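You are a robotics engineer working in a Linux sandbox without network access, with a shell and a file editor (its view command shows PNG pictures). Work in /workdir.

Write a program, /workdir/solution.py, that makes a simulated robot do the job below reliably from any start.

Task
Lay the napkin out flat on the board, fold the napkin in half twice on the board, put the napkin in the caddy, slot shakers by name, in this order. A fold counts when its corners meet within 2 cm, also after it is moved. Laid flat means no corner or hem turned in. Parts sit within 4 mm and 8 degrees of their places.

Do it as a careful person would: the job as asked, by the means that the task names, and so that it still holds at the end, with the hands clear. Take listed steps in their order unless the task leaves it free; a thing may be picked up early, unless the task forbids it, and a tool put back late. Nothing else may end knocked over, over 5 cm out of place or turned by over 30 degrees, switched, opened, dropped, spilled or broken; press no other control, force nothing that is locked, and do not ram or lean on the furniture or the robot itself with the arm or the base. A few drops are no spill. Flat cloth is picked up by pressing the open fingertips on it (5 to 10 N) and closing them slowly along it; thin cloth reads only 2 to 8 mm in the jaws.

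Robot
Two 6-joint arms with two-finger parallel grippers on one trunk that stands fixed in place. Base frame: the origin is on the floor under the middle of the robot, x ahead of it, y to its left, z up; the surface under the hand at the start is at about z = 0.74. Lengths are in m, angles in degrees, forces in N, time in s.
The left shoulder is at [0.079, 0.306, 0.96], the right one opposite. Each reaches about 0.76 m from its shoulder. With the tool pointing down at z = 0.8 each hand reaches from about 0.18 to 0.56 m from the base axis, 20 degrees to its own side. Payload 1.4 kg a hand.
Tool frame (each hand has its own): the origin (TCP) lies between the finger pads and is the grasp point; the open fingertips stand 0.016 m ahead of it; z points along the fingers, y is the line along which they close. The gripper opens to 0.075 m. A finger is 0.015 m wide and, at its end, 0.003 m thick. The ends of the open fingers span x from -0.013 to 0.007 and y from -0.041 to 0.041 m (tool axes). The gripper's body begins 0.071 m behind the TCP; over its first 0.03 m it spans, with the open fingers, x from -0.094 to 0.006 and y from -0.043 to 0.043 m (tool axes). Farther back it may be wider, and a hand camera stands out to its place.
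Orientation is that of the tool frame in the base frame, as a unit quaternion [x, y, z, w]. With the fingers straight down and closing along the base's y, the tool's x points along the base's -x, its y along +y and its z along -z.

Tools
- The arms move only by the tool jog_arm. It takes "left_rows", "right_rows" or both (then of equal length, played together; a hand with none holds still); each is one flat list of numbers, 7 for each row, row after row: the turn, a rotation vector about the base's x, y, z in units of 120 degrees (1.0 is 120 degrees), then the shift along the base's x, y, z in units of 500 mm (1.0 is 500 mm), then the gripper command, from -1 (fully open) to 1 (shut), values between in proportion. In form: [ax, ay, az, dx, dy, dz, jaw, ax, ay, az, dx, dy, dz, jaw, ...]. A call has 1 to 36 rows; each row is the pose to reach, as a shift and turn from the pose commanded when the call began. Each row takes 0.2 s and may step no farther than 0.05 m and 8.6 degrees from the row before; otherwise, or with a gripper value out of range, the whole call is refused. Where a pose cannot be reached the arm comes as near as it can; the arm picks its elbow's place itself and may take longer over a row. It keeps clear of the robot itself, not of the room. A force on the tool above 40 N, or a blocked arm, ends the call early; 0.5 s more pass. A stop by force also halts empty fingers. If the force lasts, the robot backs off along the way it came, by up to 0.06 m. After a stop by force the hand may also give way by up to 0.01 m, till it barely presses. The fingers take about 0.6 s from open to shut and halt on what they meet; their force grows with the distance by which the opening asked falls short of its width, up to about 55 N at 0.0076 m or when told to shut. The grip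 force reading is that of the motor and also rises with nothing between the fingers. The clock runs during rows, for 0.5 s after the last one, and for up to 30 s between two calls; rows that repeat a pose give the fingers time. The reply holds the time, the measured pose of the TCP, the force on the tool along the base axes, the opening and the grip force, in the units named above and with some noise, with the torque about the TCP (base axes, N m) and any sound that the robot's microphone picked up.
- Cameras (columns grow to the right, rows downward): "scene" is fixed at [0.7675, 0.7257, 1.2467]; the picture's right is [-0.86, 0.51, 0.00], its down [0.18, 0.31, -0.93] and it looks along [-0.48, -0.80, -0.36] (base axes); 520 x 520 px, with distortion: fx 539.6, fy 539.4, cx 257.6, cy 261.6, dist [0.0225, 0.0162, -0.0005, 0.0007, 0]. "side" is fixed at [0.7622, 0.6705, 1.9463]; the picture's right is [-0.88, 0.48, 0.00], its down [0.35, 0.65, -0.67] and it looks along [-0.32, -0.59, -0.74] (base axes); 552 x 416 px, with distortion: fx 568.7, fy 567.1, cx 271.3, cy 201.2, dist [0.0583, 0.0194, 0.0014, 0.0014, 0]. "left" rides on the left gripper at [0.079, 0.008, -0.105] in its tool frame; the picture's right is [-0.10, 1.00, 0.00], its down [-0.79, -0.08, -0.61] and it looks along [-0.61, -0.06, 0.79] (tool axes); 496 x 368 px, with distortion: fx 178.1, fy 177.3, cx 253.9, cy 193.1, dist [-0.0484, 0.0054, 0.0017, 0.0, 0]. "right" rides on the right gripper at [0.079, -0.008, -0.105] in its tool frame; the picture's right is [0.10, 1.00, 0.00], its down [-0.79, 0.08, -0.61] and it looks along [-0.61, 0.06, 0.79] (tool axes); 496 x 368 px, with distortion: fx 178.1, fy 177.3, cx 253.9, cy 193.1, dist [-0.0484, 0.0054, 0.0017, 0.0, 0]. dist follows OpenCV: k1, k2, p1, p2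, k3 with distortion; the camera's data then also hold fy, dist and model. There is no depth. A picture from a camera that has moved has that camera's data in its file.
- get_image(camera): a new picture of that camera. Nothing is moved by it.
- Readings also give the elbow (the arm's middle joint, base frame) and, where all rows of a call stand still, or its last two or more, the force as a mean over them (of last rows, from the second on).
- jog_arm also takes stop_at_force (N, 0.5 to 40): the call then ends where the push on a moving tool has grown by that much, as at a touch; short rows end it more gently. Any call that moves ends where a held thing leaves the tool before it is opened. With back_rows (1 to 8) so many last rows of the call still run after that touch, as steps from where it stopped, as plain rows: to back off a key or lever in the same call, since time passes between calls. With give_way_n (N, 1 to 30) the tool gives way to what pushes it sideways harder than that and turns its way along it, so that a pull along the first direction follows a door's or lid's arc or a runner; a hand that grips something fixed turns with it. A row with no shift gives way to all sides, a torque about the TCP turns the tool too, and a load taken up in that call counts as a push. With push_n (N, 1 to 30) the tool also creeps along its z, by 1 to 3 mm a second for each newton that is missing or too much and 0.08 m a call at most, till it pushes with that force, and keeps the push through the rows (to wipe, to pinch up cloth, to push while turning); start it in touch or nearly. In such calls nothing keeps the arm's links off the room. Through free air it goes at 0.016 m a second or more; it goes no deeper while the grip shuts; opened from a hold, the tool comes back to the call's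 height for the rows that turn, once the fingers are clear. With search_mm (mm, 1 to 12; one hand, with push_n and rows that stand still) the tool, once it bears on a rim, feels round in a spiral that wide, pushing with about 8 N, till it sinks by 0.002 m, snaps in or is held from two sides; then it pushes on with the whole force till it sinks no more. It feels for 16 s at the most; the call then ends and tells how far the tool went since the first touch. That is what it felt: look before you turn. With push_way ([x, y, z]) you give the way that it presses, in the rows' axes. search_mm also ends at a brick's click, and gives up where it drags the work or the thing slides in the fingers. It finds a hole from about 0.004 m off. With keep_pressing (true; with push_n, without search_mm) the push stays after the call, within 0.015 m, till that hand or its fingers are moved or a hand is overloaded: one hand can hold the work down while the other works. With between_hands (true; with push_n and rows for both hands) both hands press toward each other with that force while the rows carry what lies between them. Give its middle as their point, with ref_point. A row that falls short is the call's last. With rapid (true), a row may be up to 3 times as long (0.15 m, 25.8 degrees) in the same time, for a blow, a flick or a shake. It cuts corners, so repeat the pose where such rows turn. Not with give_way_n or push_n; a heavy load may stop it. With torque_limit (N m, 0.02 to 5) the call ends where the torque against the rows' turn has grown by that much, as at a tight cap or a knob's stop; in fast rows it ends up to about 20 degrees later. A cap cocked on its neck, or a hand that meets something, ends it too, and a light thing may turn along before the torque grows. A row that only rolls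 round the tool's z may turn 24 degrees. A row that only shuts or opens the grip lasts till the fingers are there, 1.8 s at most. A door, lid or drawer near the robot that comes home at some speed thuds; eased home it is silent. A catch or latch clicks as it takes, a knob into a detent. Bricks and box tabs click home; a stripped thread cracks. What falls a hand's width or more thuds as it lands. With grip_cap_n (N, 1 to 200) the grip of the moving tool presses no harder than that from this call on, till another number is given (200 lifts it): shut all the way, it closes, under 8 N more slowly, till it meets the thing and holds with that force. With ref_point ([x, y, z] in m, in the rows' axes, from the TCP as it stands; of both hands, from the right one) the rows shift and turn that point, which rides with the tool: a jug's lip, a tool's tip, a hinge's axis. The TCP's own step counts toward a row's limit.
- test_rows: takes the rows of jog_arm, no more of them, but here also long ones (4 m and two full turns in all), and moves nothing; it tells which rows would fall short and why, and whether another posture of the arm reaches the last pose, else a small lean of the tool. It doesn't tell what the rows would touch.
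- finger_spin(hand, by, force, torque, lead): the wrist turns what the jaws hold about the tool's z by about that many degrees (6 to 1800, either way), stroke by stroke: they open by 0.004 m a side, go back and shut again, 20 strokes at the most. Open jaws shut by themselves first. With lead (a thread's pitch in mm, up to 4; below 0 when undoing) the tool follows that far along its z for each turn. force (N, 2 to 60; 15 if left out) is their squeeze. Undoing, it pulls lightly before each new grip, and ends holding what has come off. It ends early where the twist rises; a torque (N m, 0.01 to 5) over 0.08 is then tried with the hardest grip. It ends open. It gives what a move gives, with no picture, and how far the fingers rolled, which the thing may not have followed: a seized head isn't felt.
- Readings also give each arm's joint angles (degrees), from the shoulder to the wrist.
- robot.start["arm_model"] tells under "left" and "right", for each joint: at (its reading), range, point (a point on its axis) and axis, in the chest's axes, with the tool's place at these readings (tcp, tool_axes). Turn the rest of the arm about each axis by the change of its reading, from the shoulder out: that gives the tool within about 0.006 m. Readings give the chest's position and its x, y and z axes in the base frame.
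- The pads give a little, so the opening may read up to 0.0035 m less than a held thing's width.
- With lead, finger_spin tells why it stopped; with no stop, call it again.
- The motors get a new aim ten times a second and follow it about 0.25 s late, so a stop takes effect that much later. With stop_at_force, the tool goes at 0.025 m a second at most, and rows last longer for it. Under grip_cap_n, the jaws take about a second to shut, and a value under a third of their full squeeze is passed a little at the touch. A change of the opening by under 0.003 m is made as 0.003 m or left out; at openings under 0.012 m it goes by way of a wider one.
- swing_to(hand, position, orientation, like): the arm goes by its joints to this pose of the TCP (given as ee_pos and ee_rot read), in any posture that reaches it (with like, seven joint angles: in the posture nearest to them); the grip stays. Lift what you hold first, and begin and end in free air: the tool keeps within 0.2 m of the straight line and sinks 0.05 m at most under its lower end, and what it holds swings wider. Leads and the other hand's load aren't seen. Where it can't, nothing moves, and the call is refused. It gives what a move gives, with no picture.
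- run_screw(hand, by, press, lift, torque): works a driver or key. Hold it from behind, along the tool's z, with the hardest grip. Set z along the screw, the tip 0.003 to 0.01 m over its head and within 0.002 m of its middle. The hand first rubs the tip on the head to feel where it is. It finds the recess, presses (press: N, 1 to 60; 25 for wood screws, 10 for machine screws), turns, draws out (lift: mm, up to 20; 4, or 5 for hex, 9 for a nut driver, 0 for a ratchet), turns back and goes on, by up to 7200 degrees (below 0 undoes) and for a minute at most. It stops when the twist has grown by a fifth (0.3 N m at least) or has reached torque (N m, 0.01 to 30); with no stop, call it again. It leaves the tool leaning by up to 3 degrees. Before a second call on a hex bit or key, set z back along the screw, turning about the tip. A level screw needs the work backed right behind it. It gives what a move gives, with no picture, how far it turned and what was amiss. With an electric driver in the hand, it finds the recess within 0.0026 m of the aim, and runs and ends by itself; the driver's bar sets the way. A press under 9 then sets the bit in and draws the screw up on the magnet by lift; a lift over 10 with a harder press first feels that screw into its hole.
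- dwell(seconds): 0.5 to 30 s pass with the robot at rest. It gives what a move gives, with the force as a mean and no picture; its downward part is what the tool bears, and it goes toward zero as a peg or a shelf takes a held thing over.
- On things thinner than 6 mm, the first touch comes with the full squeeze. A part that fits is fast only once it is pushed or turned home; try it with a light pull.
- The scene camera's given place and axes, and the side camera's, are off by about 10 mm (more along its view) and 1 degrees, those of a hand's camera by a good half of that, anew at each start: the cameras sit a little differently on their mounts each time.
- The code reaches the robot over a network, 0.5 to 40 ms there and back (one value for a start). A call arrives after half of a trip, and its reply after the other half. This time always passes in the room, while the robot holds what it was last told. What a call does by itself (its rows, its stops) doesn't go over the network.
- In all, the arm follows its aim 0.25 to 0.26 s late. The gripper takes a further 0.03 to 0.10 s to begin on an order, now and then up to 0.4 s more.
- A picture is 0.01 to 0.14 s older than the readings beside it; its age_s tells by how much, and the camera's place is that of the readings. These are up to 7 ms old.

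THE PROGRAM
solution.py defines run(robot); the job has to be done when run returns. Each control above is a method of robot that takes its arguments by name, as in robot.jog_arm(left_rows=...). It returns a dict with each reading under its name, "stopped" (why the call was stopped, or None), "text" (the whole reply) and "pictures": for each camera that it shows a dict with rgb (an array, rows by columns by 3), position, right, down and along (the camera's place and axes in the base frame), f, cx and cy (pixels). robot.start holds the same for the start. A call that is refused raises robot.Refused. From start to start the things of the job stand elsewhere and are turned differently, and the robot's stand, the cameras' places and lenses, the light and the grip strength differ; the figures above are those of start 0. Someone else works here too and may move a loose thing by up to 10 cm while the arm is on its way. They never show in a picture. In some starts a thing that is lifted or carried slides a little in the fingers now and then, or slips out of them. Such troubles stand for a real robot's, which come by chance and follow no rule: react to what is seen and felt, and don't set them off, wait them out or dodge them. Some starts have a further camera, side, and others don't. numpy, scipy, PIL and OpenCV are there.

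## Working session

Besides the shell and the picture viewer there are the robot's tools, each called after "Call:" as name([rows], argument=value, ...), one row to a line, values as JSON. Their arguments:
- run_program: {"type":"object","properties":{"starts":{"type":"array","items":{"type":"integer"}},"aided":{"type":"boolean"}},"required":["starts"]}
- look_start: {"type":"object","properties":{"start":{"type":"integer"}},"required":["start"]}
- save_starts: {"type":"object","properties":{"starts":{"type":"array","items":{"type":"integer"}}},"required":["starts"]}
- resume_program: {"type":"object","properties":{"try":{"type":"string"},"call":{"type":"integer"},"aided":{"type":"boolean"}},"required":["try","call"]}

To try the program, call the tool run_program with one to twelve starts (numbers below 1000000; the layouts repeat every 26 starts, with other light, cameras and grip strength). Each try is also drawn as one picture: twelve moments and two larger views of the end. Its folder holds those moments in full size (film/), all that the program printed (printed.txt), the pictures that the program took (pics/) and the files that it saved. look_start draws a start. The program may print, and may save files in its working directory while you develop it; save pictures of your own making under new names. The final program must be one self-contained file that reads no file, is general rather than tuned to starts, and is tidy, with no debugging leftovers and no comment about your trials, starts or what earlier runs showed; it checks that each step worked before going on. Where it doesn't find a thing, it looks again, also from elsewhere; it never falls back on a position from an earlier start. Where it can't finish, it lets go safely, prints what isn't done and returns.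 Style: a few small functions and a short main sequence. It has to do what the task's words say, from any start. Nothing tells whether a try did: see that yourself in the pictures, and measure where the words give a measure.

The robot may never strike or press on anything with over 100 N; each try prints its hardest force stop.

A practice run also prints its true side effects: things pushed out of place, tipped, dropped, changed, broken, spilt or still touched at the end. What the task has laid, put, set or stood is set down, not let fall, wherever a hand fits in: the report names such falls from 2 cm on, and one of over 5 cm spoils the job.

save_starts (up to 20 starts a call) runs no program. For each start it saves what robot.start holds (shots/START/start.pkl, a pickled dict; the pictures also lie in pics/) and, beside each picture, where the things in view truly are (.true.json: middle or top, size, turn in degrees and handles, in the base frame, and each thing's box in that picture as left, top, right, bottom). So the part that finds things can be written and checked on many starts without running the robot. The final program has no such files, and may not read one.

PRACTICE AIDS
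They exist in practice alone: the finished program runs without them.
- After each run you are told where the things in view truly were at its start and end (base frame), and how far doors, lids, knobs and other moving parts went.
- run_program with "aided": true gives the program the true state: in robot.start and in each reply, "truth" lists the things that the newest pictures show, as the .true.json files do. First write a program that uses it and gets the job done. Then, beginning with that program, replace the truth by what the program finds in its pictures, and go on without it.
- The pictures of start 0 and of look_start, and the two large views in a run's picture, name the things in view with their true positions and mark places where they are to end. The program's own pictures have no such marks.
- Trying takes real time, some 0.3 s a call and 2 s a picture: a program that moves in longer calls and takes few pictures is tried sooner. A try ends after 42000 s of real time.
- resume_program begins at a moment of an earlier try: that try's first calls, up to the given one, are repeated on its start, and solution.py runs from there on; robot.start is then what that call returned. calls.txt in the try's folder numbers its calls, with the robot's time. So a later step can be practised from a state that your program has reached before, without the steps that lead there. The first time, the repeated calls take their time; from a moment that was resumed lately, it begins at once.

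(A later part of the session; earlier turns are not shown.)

View /workdir/tmp/m.png

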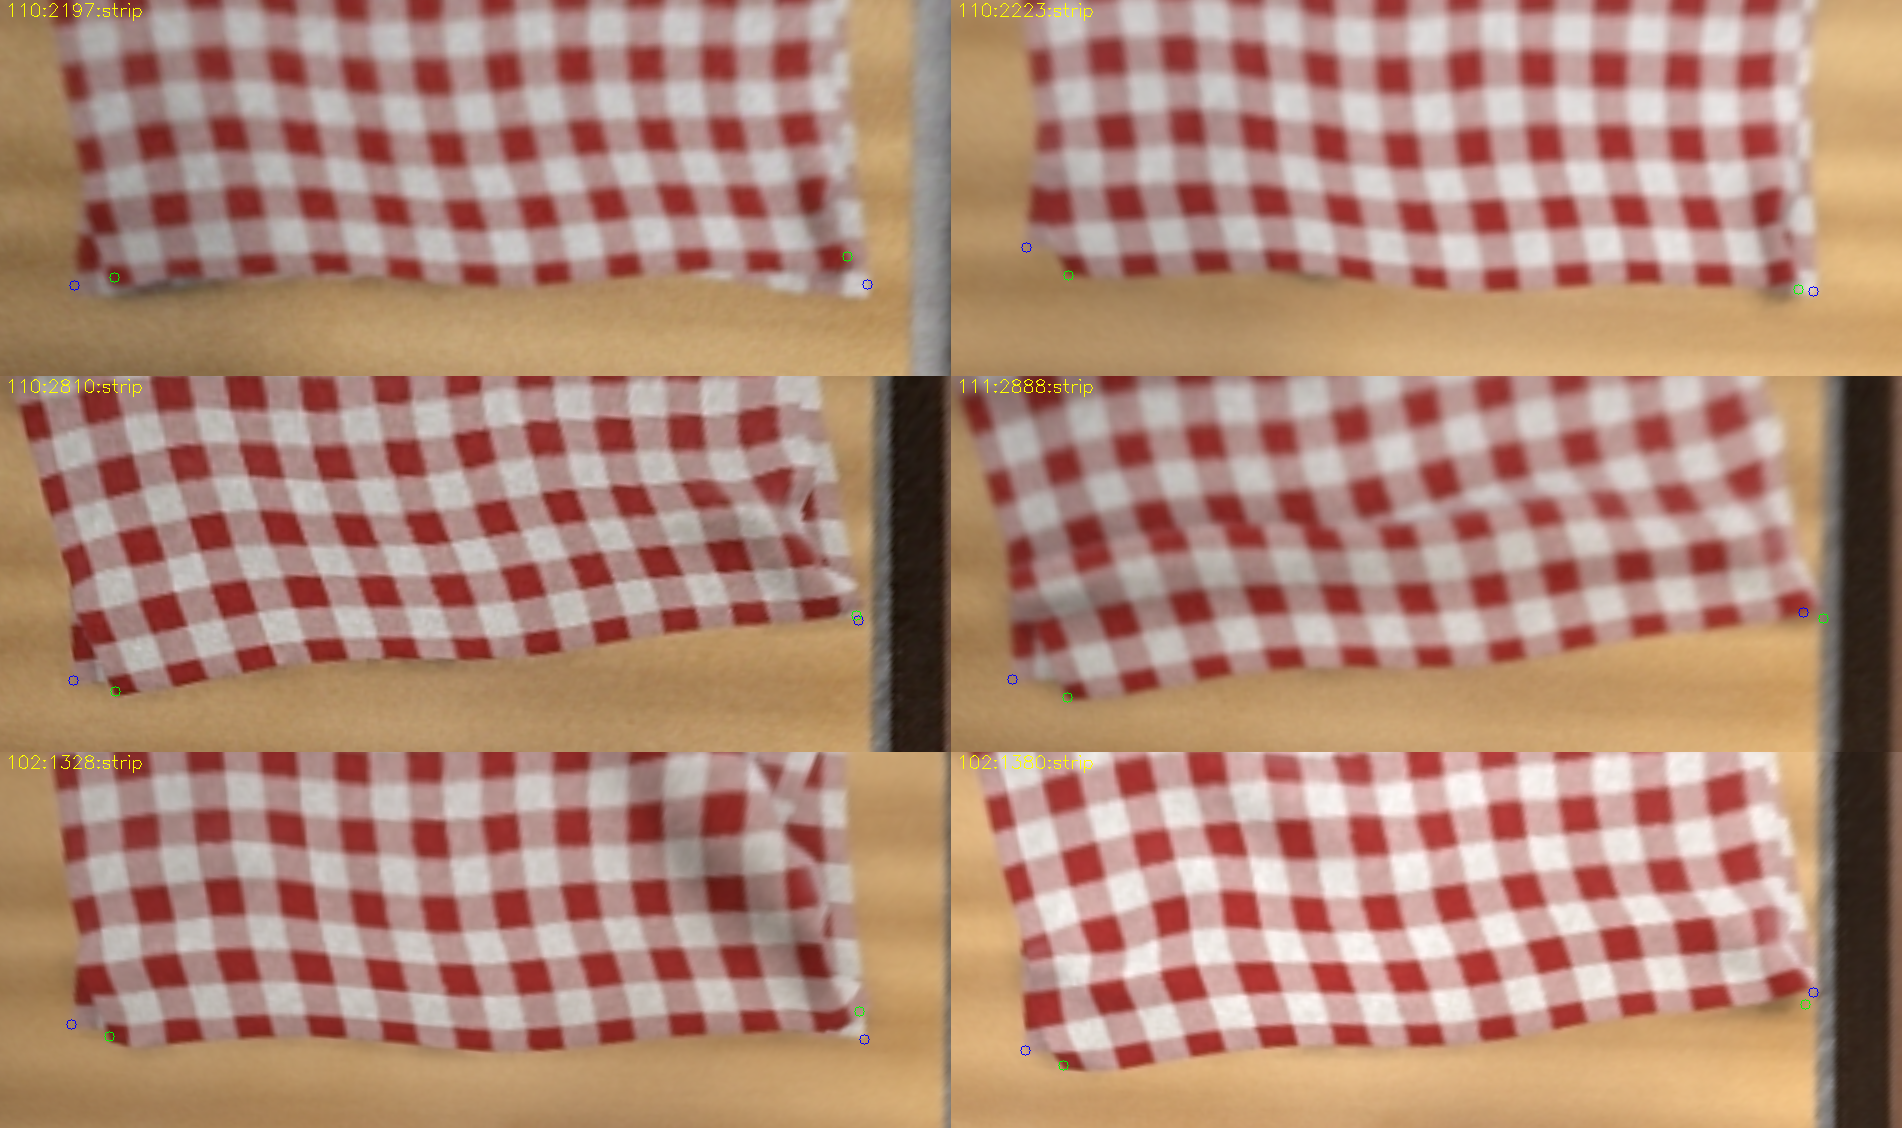

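```bash
cd /workdir; for d in runs/110_* runs/111_*; do echo -n "$(basename $d) "; grep -E '\] (swivel|axis)' $d/log.txt | sed 's/.*\] //' | tr '\n' '|' | cut -c1-200; echo; done; python3 - <<'E'
import glob,cv2,numpy as np
ims=[]
for d in sorted(glob.glob('/workdir/runs/111_*'))+sorted(glob.glob('/workdir/runs/110_*')):
    f=sorted(glob.glob(d+'/s*_turned.png'))
    if f: im=cv2.resize(cv2.imread(f[0]),(260,260),interpolation=cv2.INTER_AREA); cv2.putText(im,d[-4:],(3,12),0,0.45,(0,255,255),1); ims.append(im)
while len(ims)%6: ims.append(ims[0]*0)
cv2.imwrite('/workdir/tmp/m.png',np.vstack([np.hstack(ims[i:i+6]) for i in range(0,len(ims),6)]))
E
```

```text
110_start2035 swivel right -0.025 -91 far 0.45|axis 53|swivel right -0.025 -53 far 0.46|axis 43|swivel right -0.025 -43 far 0.46|axis 41|

110_start2061 swivel right -0.025 -98 far 0.46|axis 47|swivel right -0.025 -47 far 0.46|axis 42|swivel right -0.025 -42 far 0.46|axis 22|

110_start2087 swivel right -0.025 -95 far 0.45|axis 42|swivel right -0.025 -42 far 0.46|axis 17|swivel left -0.025 -17 far 0.45|axis 9|

110_start2170 swivel right -0.05 -90 far 0.45|axis 31|swivel right -0.05 -31 far 0.45|axis 17|swivel right -0.05 -17 far 0.45|axis 13|swivel right 0 -11 far 0.42|

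110_start2196 swivel right -0.05 -89 far 0.45|axis 40|swivel right -0.05 -40 far 0.45|axis 17|swivel right -0.05 -17 far 0.45|axis 10|

110_start2197 swivel right 0 -93 far 0.40|axis 3|swivel right 0 -21 far 0.43|

110_start2223 swivel right 0 -92 far 0.40|axis 6|

110_start2758 swivel left -0.05 -91 far 0.50|axis 52|swivel left -0.05 -52 far 0.50|axis 51|swivel left -0.05 -51 far 0.50|axis 49|

110_start2784 swivel left -0.05 -88 far 0.50|axis 50|swivel left -0.05 -50 far 0.50|axis 43|swivel left -0.05 -43 far 0.50|axis 36|

110_start2810 swivel left -0.025 -94 far 0.52|axis 77|swivel left -0.05 -77 far 0.51|axis 61|swivel left -0.05 -61 far 0.50|axis 52|

110_start2836 swivel left -0.05 -96 far 0.51|axis 89|swivel left -0.05 -89 far 0.50|axis 72|swivel left -0.05 -72 far 0.51|axis 72|

110_start2862 swivel left -0.05 -90 far 0.50|axis 53|swivel left -0.05 -53 far 0.50|axis 38|swivel left -0.05 -38 far 0.50|axis 32|

111_start2113 swivel left -85 far 0.46 tilt 0|axis 34|swivel left -34 far 0.46 tilt 0|axis 26|

111_start2139 swivel right -98 far 0.47 tilt 0|axis 53|swivel right -53 far 0.47 tilt 0|axis 17|swivel right -101 far 0.50 tilt 4|

111_start2165 swivel right -91 far 0.47 tilt 0|axis 48|swivel right -48 far 0.47 tilt 0|axis 9|swivel right 88 far 0.50 tilt 4|

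111_start2222 swivel right -86 far 0.49 tilt 0|axis 7|swivel right -7 far 0.49 tilt 4|axis 7|swivel right 90 far 0.48 tilt 0|

111_start2248 swivel right -87 far 0.49 tilt 0|axis 17|swivel right -17 far 0.49 tilt 4|axis 9|swivel right 85 far 0.50 tilt 4|

111_start2249 swivel right -81 far 0.39 tilt 0|axis 5|

111_start2274 swivel right -87 far 0.48 tilt 0|axis 6|swivel right -6 far 0.48 tilt 4|axis 5|swivel right -81 far 0.45 tilt 0|

111_start2275 swivel right -80 far 0.39 tilt 0|axis 11|

111_start2301 swivel right -91 far 0.39 tilt 0|axis 9|swivel right 81 far 0.42 tilt 0|

111_start2888 swivel left -96 far 0.49 tilt 4|axis 50|swivel left -50 far 0.50 tilt 4|axis 35|

111_start2914 swivel left -89 far 0.49 tilt 4|axis 35|swivel left -35 far 0.49 tilt 4|axis 25|swivel right -95 far 0.52 tilt 12|

111_start2940 swivel left -91 far 0.49 tilt 4|axis 43|swivel left -43 far 0.49 tilt 4|axis 24|swivel right 79 far 0.53 tilt 12|
```

View /workdir/tmp/m.png

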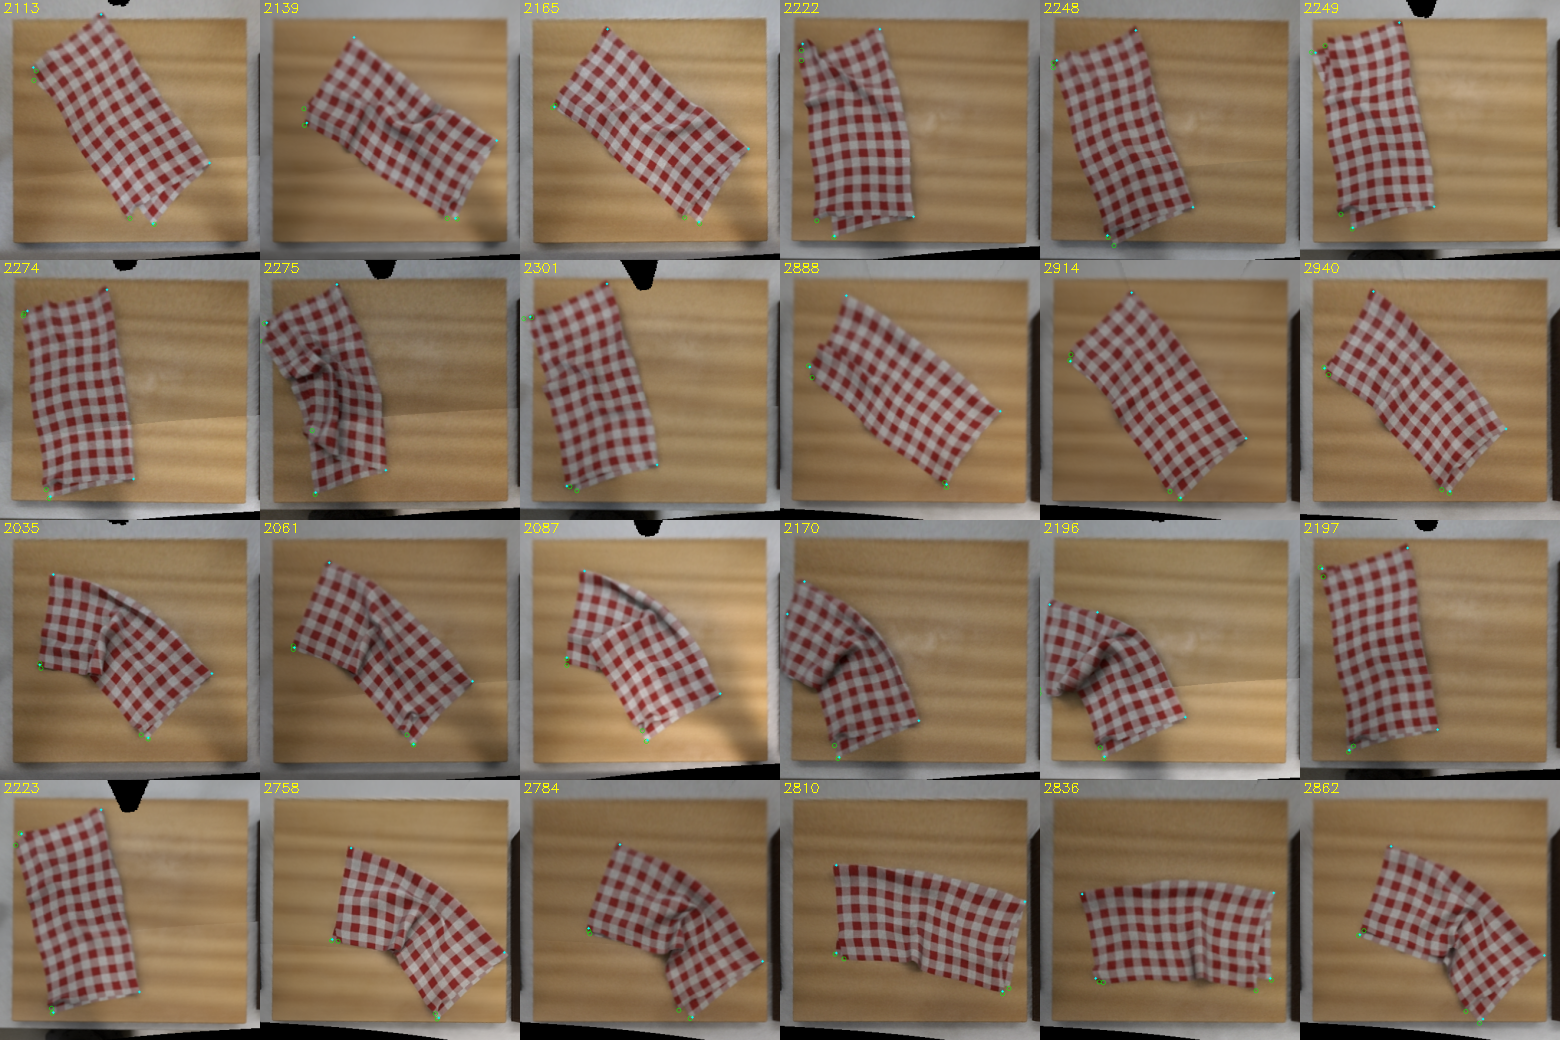

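```bash
cd /workdir; wc -l parts/*.py exp/p18.py exp/base.py exp/wrap.py dev/debug.py; cat parts/10_geometry.py parts/40_rig.py
```

```text
  139 parts/10_geometry.py
  213 parts/20_view.py
   96 parts/30_world.py
  236 parts/40_rig.py
  103 parts/50_napkin_sight.py
  265 parts/60_cloth.py
  123 parts/70_shaker_sight.py
  176 parts/80_shakers.py
  164 exp/p18.py
   26 exp/base.py
   91 exp/wrap.py
   59 dev/debug.py
 1691 total
"""Lay a napkin flat, fold it twice, put it in the caddy and slot the shakers by name."""
import cv2
import numpy as np
from scipy import ndimage
from scipy.optimize import linear_sum_assignment
from scipy.spatial.transform import Rotation

HANDS = ("left", "right")
AHEAD, LEFT, UP = np.eye(3)
TABLE_Z = 0.74
BOARD_SIZE = np.array([0.38, 0.40, 0.022])
CADDY_SIZE = np.array([0.33, 0.26, 0.03])
COMPARTMENT_MIDDLE = np.array([-0.036, 0.0, 0.006])
NAPKIN_SIDE = 0.318
CORNER_SIGNS = np.array([[1, 1, 0], [-1, 1, 0], [-1, -1, 0], [1, -1, 0]])      # anticlockwise from the far left
BOARD_Z = TABLE_Z + BOARD_SIZE[2]
CLEAR_Z = 0.88                                     # fingertips at this height pass over everything
PLATFORM_EDGE = np.array([0.165, 0.0, 0.875])      # the upper front edge of the robot's own platform
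FULL_OPENING = 0.075
TIP = np.array([0.0, 0.0, 0.016])                  # between the fingertips, in tool axes
FINGER_POINT = np.array([0.004, 0.039, 0.016])     # the point of an open finger that its camera sees
CAMERA_PLACE = np.array([0.079, 0.0, -0.105])


class Unfinished(Exception):
    """A step could not be done."""


# ---------------------------------------------------------------- geometry

def unit(v):
    v = np.asarray(v, float)
    return v / (np.linalg.norm(v, axis=-1, keepdims=True) + 1e-12)


def at_height(xy, z):
    return np.array([xy[0], xy[1], z])


def turn(rotvec):
    return cv2.Rodrigues(np.asarray(rotvec, float))[0]


def rotvec_of(R):
    return Rotation.from_matrix(R).as_rotvec()


def direction(degrees):
    return np.array([np.cos(np.radians(degrees)), np.sin(np.radians(degrees)), 0.0])


def heading_of(v):
    return np.degrees(np.arctan2(v[1], v[0]))


def wrap(degrees, period=360):
    return (degrees + period / 2) % period - period / 2


def pose(position, R=None):
    T = np.eye(4)
    T[:3, 3] = position
    if R is not None:
        T[:3, :3] = R
    return T


def apply(T, points):
    return np.asarray(points, float) @ T[:3, :3].T + T[:3, 3]


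def shifted(T, step):
    return pose(T[:3, 3] + step, T[:3, :3])


def nudged(T, twist):
    return pose(T[:3, 3] + twist[:3], turn(twist[3:]) @ T[:3, :3])


def leaned(T, rotvec):
    """The tool turned about its fingertips."""
    R = turn(rotvec) @ T[:3, :3]
    return pose(apply(T, TIP) - R @ TIP, R)


def tool_pose(point, heading, tilt=0.0, held=TIP):
    """The tool with its point `held` at `point`, its fingers leaning by `tilt` toward `heading`."""
    R = turn(np.radians(heading) * UP) @ turn([0, -np.radians(tilt), 0]) @ np.diag([-1.0, 1.0, -1.0])
    return pose(point - R @ held, R)


class Arm:
    """The kinematics of one arm, with the errors by which it differs from its readings."""

    JOINTS = [0, 1, 3, 4, 5, 6]
    # Spread of: joint offsets, sag of three joints, shift and lean of the base, shift and turn of the camera.
    ERROR_SPREAD = np.r_[np.radians([1, 1, 1, 2, 2, 2.5]), [0.02, 0.02, 0.05], [0.006] * 3, [0.008, 0.015],
                         [0.006, 0.006, 0.015], [0.012] * 3]

    def __init__(self, model, chest):
        self.home = np.radians(model["at"])[self.JOINTS]
        self.limits = np.radians(model["range"])[self.JOINTS]
        self.limits[2, 0] = np.radians(33)          # a straighter elbow makes the arm unsteady
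        self.points = np.array(model["point"])[self.JOINTS] + chest
        self.axes = unit(np.array(model["axis"])[self.JOINTS])
        self.tool = pose(np.add(model["tcp"], chest), Rotation.from_matrix(np.transpose(model["tool_axes"])).as_matrix())
        self.base = self.points[0]

    def chain(self, q):
        T, points, axes = np.eye(4), [], []
        for point, axis, angle in zip(self.points, self.axes, q - self.home):
            points.append(apply(T, point))
            axes.append(T[:3, :3] @ axis)
            R = turn(axis * angle)
            T = T @ pose(point - R @ point, R)
        return T @ self.tool, np.array(points), np.array(axes)

    def correction(self, q, errors):
        """The transform from the tool's pose as read to its true pose."""
        read, points, axes = self.chain(q)
        lever = ((points[5] + 0.05 * read[:3, 2] - points[1:4]) * np.cross(axes[1:4], UP)).sum(1)
        true = self.chain(q + errors[:6] + np.r_[0, errors[6:9] * lever, 0, 0])[0]
        R = turn([errors[12], errors[13], 0])
        return pose(self.base - R @ self.base + errors[9:12], R) @ true @ np.linalg.inv(read)

    def solve(self, target, margin=0.03):
        """Joint angles for a pose, and by how far (m) they miss it."""
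        offset = target[:3, 3] - self.base
        q = np.array([np.arctan2(offset[1], offset[0]) * self.axes[0, 2], 0.4, 1.4, 1.0, 1.57, 0.0])
        for _ in range(30):
            T, points, axes = self.chain(q)
            error = np.r_[target[:3, 3] - T[:3, 3], 0.2 * rotvec_of(target[:3, :3] @ T[:3, :3].T)]
            jacobian = np.vstack([np.cross(axes, T[:3, 3] - points).T, 0.2 * axes.T])
            step = np.linalg.solve(jacobian.T @ jacobian + 2e-4 * np.eye(6), jacobian.T @ error)
            moved = np.clip(q + step * min(1, 0.6 / (np.abs(step).max() + 1e-9)), *(self.limits + [margin, -margin]).T)
            if np.abs(moved - q).max() < 1e-3:
                break
            q = moved
        return q, np.linalg.norm(error)


# ---------------------------------------------------------------- moving and looking

def between(A, B, share):
    step = rotvec_of(B[:3, :3] @ A[:3, :3].T)
    return nudged(A, share * np.r_[B[:3, 3] - A[:3, 3], step])


def other(hand):
    return HANDS[hand == "left"]


def side_of(hand):
    return 1 if hand == "left" else -1


class Rig:
    """The robot, commanded and read in true poses."""

    def __init__(self, robot):
        self.robot, self.reading = robot, robot.start
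        self.world = World(robot.start)
        self.openings = {hand: robot.start[hand + "_finger_gap"] for hand in HANDS}
        self.loads = {}                             # points round what a hand holds, in its tool axes
        self.busy = set()                           # hands that hold cloth
        self.whites = {name: white_of(View(picture)) for name, picture in robot.start["pictures"].items()}

    def joints(self, hand):
        return np.radians(self.reading[hand + "_joint angles"])[Arm.JOINTS]

    def read_pose(self, hand):
        return pose(self.reading[hand + "_ee_pos"], Rotation.from_quat(self.reading[hand + "_ee_rot"]).as_matrix())

    def tool(self, hand):
        return self.world.correction(hand, self.joints(hand)) @ self.read_pose(hand)

    def tip(self, hand):
        return apply(self.tool(hand), TIP)

    def gap(self, hand):
        return self.reading[hand + "_finger_gap"]

    def bearing(self, hand, point):
        return heading_of(np.subtract(point[:2], self.world.arms[hand].base[:2]))

    def distance(self, hand, point):
        return np.linalg.norm(np.subtract(point[:2], self.world.arms[hand].base[:2]))

    def as_read(self, hand, target):
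        """The reading that belongs to a true pose."""
        return np.linalg.inv(self.world.correction(hand, self.world.arms[hand].solve(target)[0])) @ target

    def reaches(self, hand, target):
        return self.world.arms[hand].solve(self.as_read(hand, target), 0.06)[1] < 0.001

    def eased(self, hand, target):
        """The pose, leaned about the fingertips by as little as brings it within reach and clear of the arm's base."""
        tip = apply(target, TIP)
        outward = direction(self.bearing(hand, tip))
        axis, crowding = np.cross(outward, UP), min((0.21 - self.distance(hand, tip)) / 0.05, 1)
        if crowding > 0 and tip[2] < 0.92:
            return leaned(target, -axis * max(np.radians(24) * crowding + np.arcsin(target[:3, 2] @ outward), 0))
        poses = (leaned(target, axis * lean) for lean in np.radians(np.arange(0, 85, 3)))
        return next((T for T in poses if self.reaches(hand, T)), target)

    def allows(self, hand, target):
        """Whether the hand can take this pose without leaning."""
        return self.reaches(hand, target) and np.allclose(self.eased(hand, target), target)

    def jog(self, steps, **options):
        """Plays rows of (shift and turn, opening) for each hand; returns why they ended early, if they did."""
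        rows = {}
        for hand, hand_steps in steps.items():
            rows[hand + "_rows"] = [float(value) for twist, opening in hand_steps for value in
                                    (*np.degrees(twist[3:]) / 120, *twist[:3] / 0.5, 1 - 2 * min(opening / FULL_OPENING, 1))]
            self.openings[hand] = hand_steps[-1][1]
        self.reading = self.robot.jog_arm(**rows, **options)
        return self.reading["stopped"]

    def go(self, paths, speed=0.2, **options):
        """Moves the hands together through their poses; returns why the move was stopped, if it was."""
        paths = {hand: [self.read_pose(hand)] + [self.as_read(hand, self.eased(hand, T))
                                                 for T in np.reshape(path, (-1, 4, 4))] for hand, path in paths.items()}
        poses = {hand: [] for hand in paths}
        for k in range(1, len(next(iter(paths.values())))):
            legs = {hand: path[k - 1:k + 1] for hand, path in paths.items()}
            count = max(max(np.linalg.norm((B - A)[:3, 3]) / (0.2 * speed),
                            np.linalg.norm(rotvec_of(B[:3, :3] @ A[:3, :3].T)) / 0.135) for A, B in legs.values())
            for hand, (A, B) in legs.items():
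                poses[hand] += [between(A, B, share) for share in np.linspace(0, 1, int(count) + 2)[1:]]
        origins = {hand: path[0] for hand, path in paths.items()}
        while next(iter(poses.values())):
            steps = {}
            for hand, A in origins.items():
                part, poses[hand] = poses[hand][:36], poses[hand][36:]
                steps[hand] = [(np.r_[(T - A)[:3, 3], rotvec_of(T[:3, :3] @ A[:3, :3].T)], self.openings[hand])
                               for T in part]
                origins[hand] = part[-1]
            if self.jog(steps, **options):
                return self.reading["stopped"]
            if "out of reach" in self.reading["text"] and any(
                    np.linalg.norm((self.read_pose(hand) - T)[:3, 3]) > 0.02 for hand, T in origins.items()):
                return "out of reach"
        return None

    def have_room(self, targets):
        """Whether the arms, from where they are, get to these poses without meeting the robot or each other."""
        rows = {}
        for hand, T in targets.items():
            A, B = self.read_pose(hand), self.as_read(hand, T)
            rows[hand + "_rows"] = [*np.degrees(rotvec_of(B[:3, :3] @ A[:3, :3].T)) / 120, *(B - A)[:3, 3] / 0.5, 0.0]
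        return "would meet" not in self.robot.test_rows(**rows)["text"]

    def settle(self, targets, tolerance=0.0015, tries=3):
        """Takes out what the joints' friction leaves of a move."""
        for _ in range(tries):
            off = {hand: T for hand, T in targets.items() if np.linalg.norm((self.tool(hand) - T)[:3, 3]) > tolerance}
            if not off or self.go(off):
                break

    def grip(self, openings, rows=1, wait=0, **options):
        """Changes the openings evenly over so many rows, with the hands at rest."""
        steps = {hand: [(np.zeros(6), value) for value in
                        np.r_[[self.openings[hand]] * wait, np.linspace(self.openings[hand], opening, rows + 1)[1:]]]
                 for hand, opening in openings.items()}
        return self.jog(steps, **options)

    def rise(self, hands, height, speed=0.15):
        """Lifts the fingertips of these hands straight up to this height."""
        low = {hand: height - self.tip(hand)[2] for hand in hands if self.tip(hand)[2] < height - 0.005}
        return low and self.go({hand: shifted(self.tool(hand), step * UP) for hand, step in low.items()}, speed)

    def rest_pose(self, hand):
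        heading = 45 * side_of(hand)
        return tool_pose(at_height(self.world.arms[hand].base + 0.3 * direction(heading), 0.97), heading)

    def travel(self, targets, height=CLEAR_Z):
        """Takes hands to their poses above all that stands on the table; a free hand without one makes way."""
        hands, paths = [hand for hand in HANDS if hand not in self.busy], {}
        self.rise(hands, height)
        for hand in hands:
            T = targets.get(hand, self.rest_pose(hand))
            above = self.eased(hand, shifted(T, max(height - apply(T, TIP)[2], 0) * UP))
            paths[hand] = [self.halfway(hand, above), above, T]
        return self.go(paths)

    def halfway(self, hand, target):
        """The pose halfway to the target, with the wrist turned the way that its joints allow."""
        arm = self.world.arms[hand]
        R = arm.chain((self.joints(hand) + arm.solve(target)[0]) / 2)[0][:3, :3]
        return pose((self.tip(hand) + apply(target, TIP)) / 2 - R @ TIP, R)

    def nearer(self, point):
        return min(HANDS, key=lambda hand: self.distance(hand, point))

    def view_of(self, name, picture):
        view = View(picture)
        view.rgb /= self.whites[name]
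        return view

    def picture(self, hand, margin):
        """A picture from a hand's camera, posed as far as the arm's errors are known."""
        view = self.view_of(hand, self.robot.get_image(camera=hand)["pictures"][hand])
        view.given_pose, view.tool_in_camera = view.pose, np.linalg.inv(view.pose) @ self.read_pose(hand)
        view.pose = view.pose @ self.world.mount(hand)
        view.hide_gripper(self.read_pose(hand), self.gap(hand), margin)
        if hand in self.loads:
            view.hide(apply(self.read_pose(hand), self.loads[hand]), 8)
        view.pose = self.world.correction(hand, self.joints(hand)) @ view.pose
        return view

    def look(self, hand, rough=False):
        """A picture from a hand's camera, with its true pose."""
        view = self.picture(hand, 10 if rough else 3)
        view.edge_counts = self.world.register(hand, view, self.joints(hand), rough)
        view.tool = view.pose @ np.linalg.inv(self.world.mount(hand)) @ view.tool_in_camera
        return view

    def viewing_pose(self, hand, point, height, heading):
        """A pose from which the hand's camera sees the point well clear of the fingers."""
        for tilt in range(0, 50, 5):
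            for z in (height, height - 0.03):
                T = tool_pose(at_height(point, z), heading, tilt, held=np.zeros(3))
                ray, camera = T[:3, :3] @ unit([-0.25, 0, 0.97]), apply(T, CAMERA_PLACE)
                T = shifted(T, point - camera - ray * (point[2] - camera[2]) / ray[2])
                T = shifted(T, max(PLATFORM_EDGE[0] + 0.02 - apply(T, CAMERA_PLACE)[0], 0) * AHEAD)
                if self.reaches(hand, T):
                    return T
        return T

    def look_at(self, hand, point, height, heading, rough=False):
        self.travel({hand: self.viewing_pose(hand, point, height, heading)})
        return self.look(hand, rough)


def board_top(rig):
    return shifted(rig.world.frame("board"), BOARD_SIZE[2] * UP)


def compartment(rig):
    return rig.world.frame("caddy") @ pose(COMPARTMENT_MIDDLE)


def place_roughly(rig, views):
    """Finds the board under the napkin and the caddy beside it; returns whether both were found."""
    napkin = find_checks(views)
    board = None if napkin is None else find_rectangle(views, is_board, BOARD_SIZE, napkin, 0.15)
    caddy = None if board is None else find_rectangle(views, is_caddy, CADDY_SIZE, board, 0.55)
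    if caddy is not None:
        rig.world.reset("board", board)
        rig.world.reset("caddy", caddy)
    return caddy is not None


def survey(rig):
    """Finds board and caddy, and calibrates both arms on them."""
    views = [rig.view_of(name, picture) for name, picture in rig.robot.start["pictures"].items()]
    for aim in ((0.42, 0.2), (0.42, -0.2), (0.42, 0.45), (0.42, -0.5), None):
        if place_roughly(rig, views):
            break
        if aim is None:
            raise Unfinished("board and caddy are not to be seen")
        hand = rig.nearer(aim)
        rig.travel({hand: rig.viewing_pose(hand, at_height(aim, BOARD_Z), 1.0, 0)})
        views.append(rig.picture(hand, 10))
    first = rig.nearer(board_top(rig)[:3, 3])
    for hand in (first, other(first)):
        middle = board_top(rig)[:3, 3]
        bearing = rig.bearing(hand, middle)
        rig.travel({hand: rig.viewing_pose(hand, middle, 1.0, 0.7 * bearing)})
        if hand == first:
            place_roughly(rig, [rig.picture(hand, 10)] + views[:1])
        seen = [rig.look(hand, rough=True), rig.look_at(hand, middle, 0.93, bearing / 2 - 35, rough=True)]
        rig.world.register_fingers(hand, seen[0], np.max([view.rgb.max(2) for view in seen], axis=0))
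        rig.look_at(hand, middle, 0.95, bearing / 2 + 35)
```

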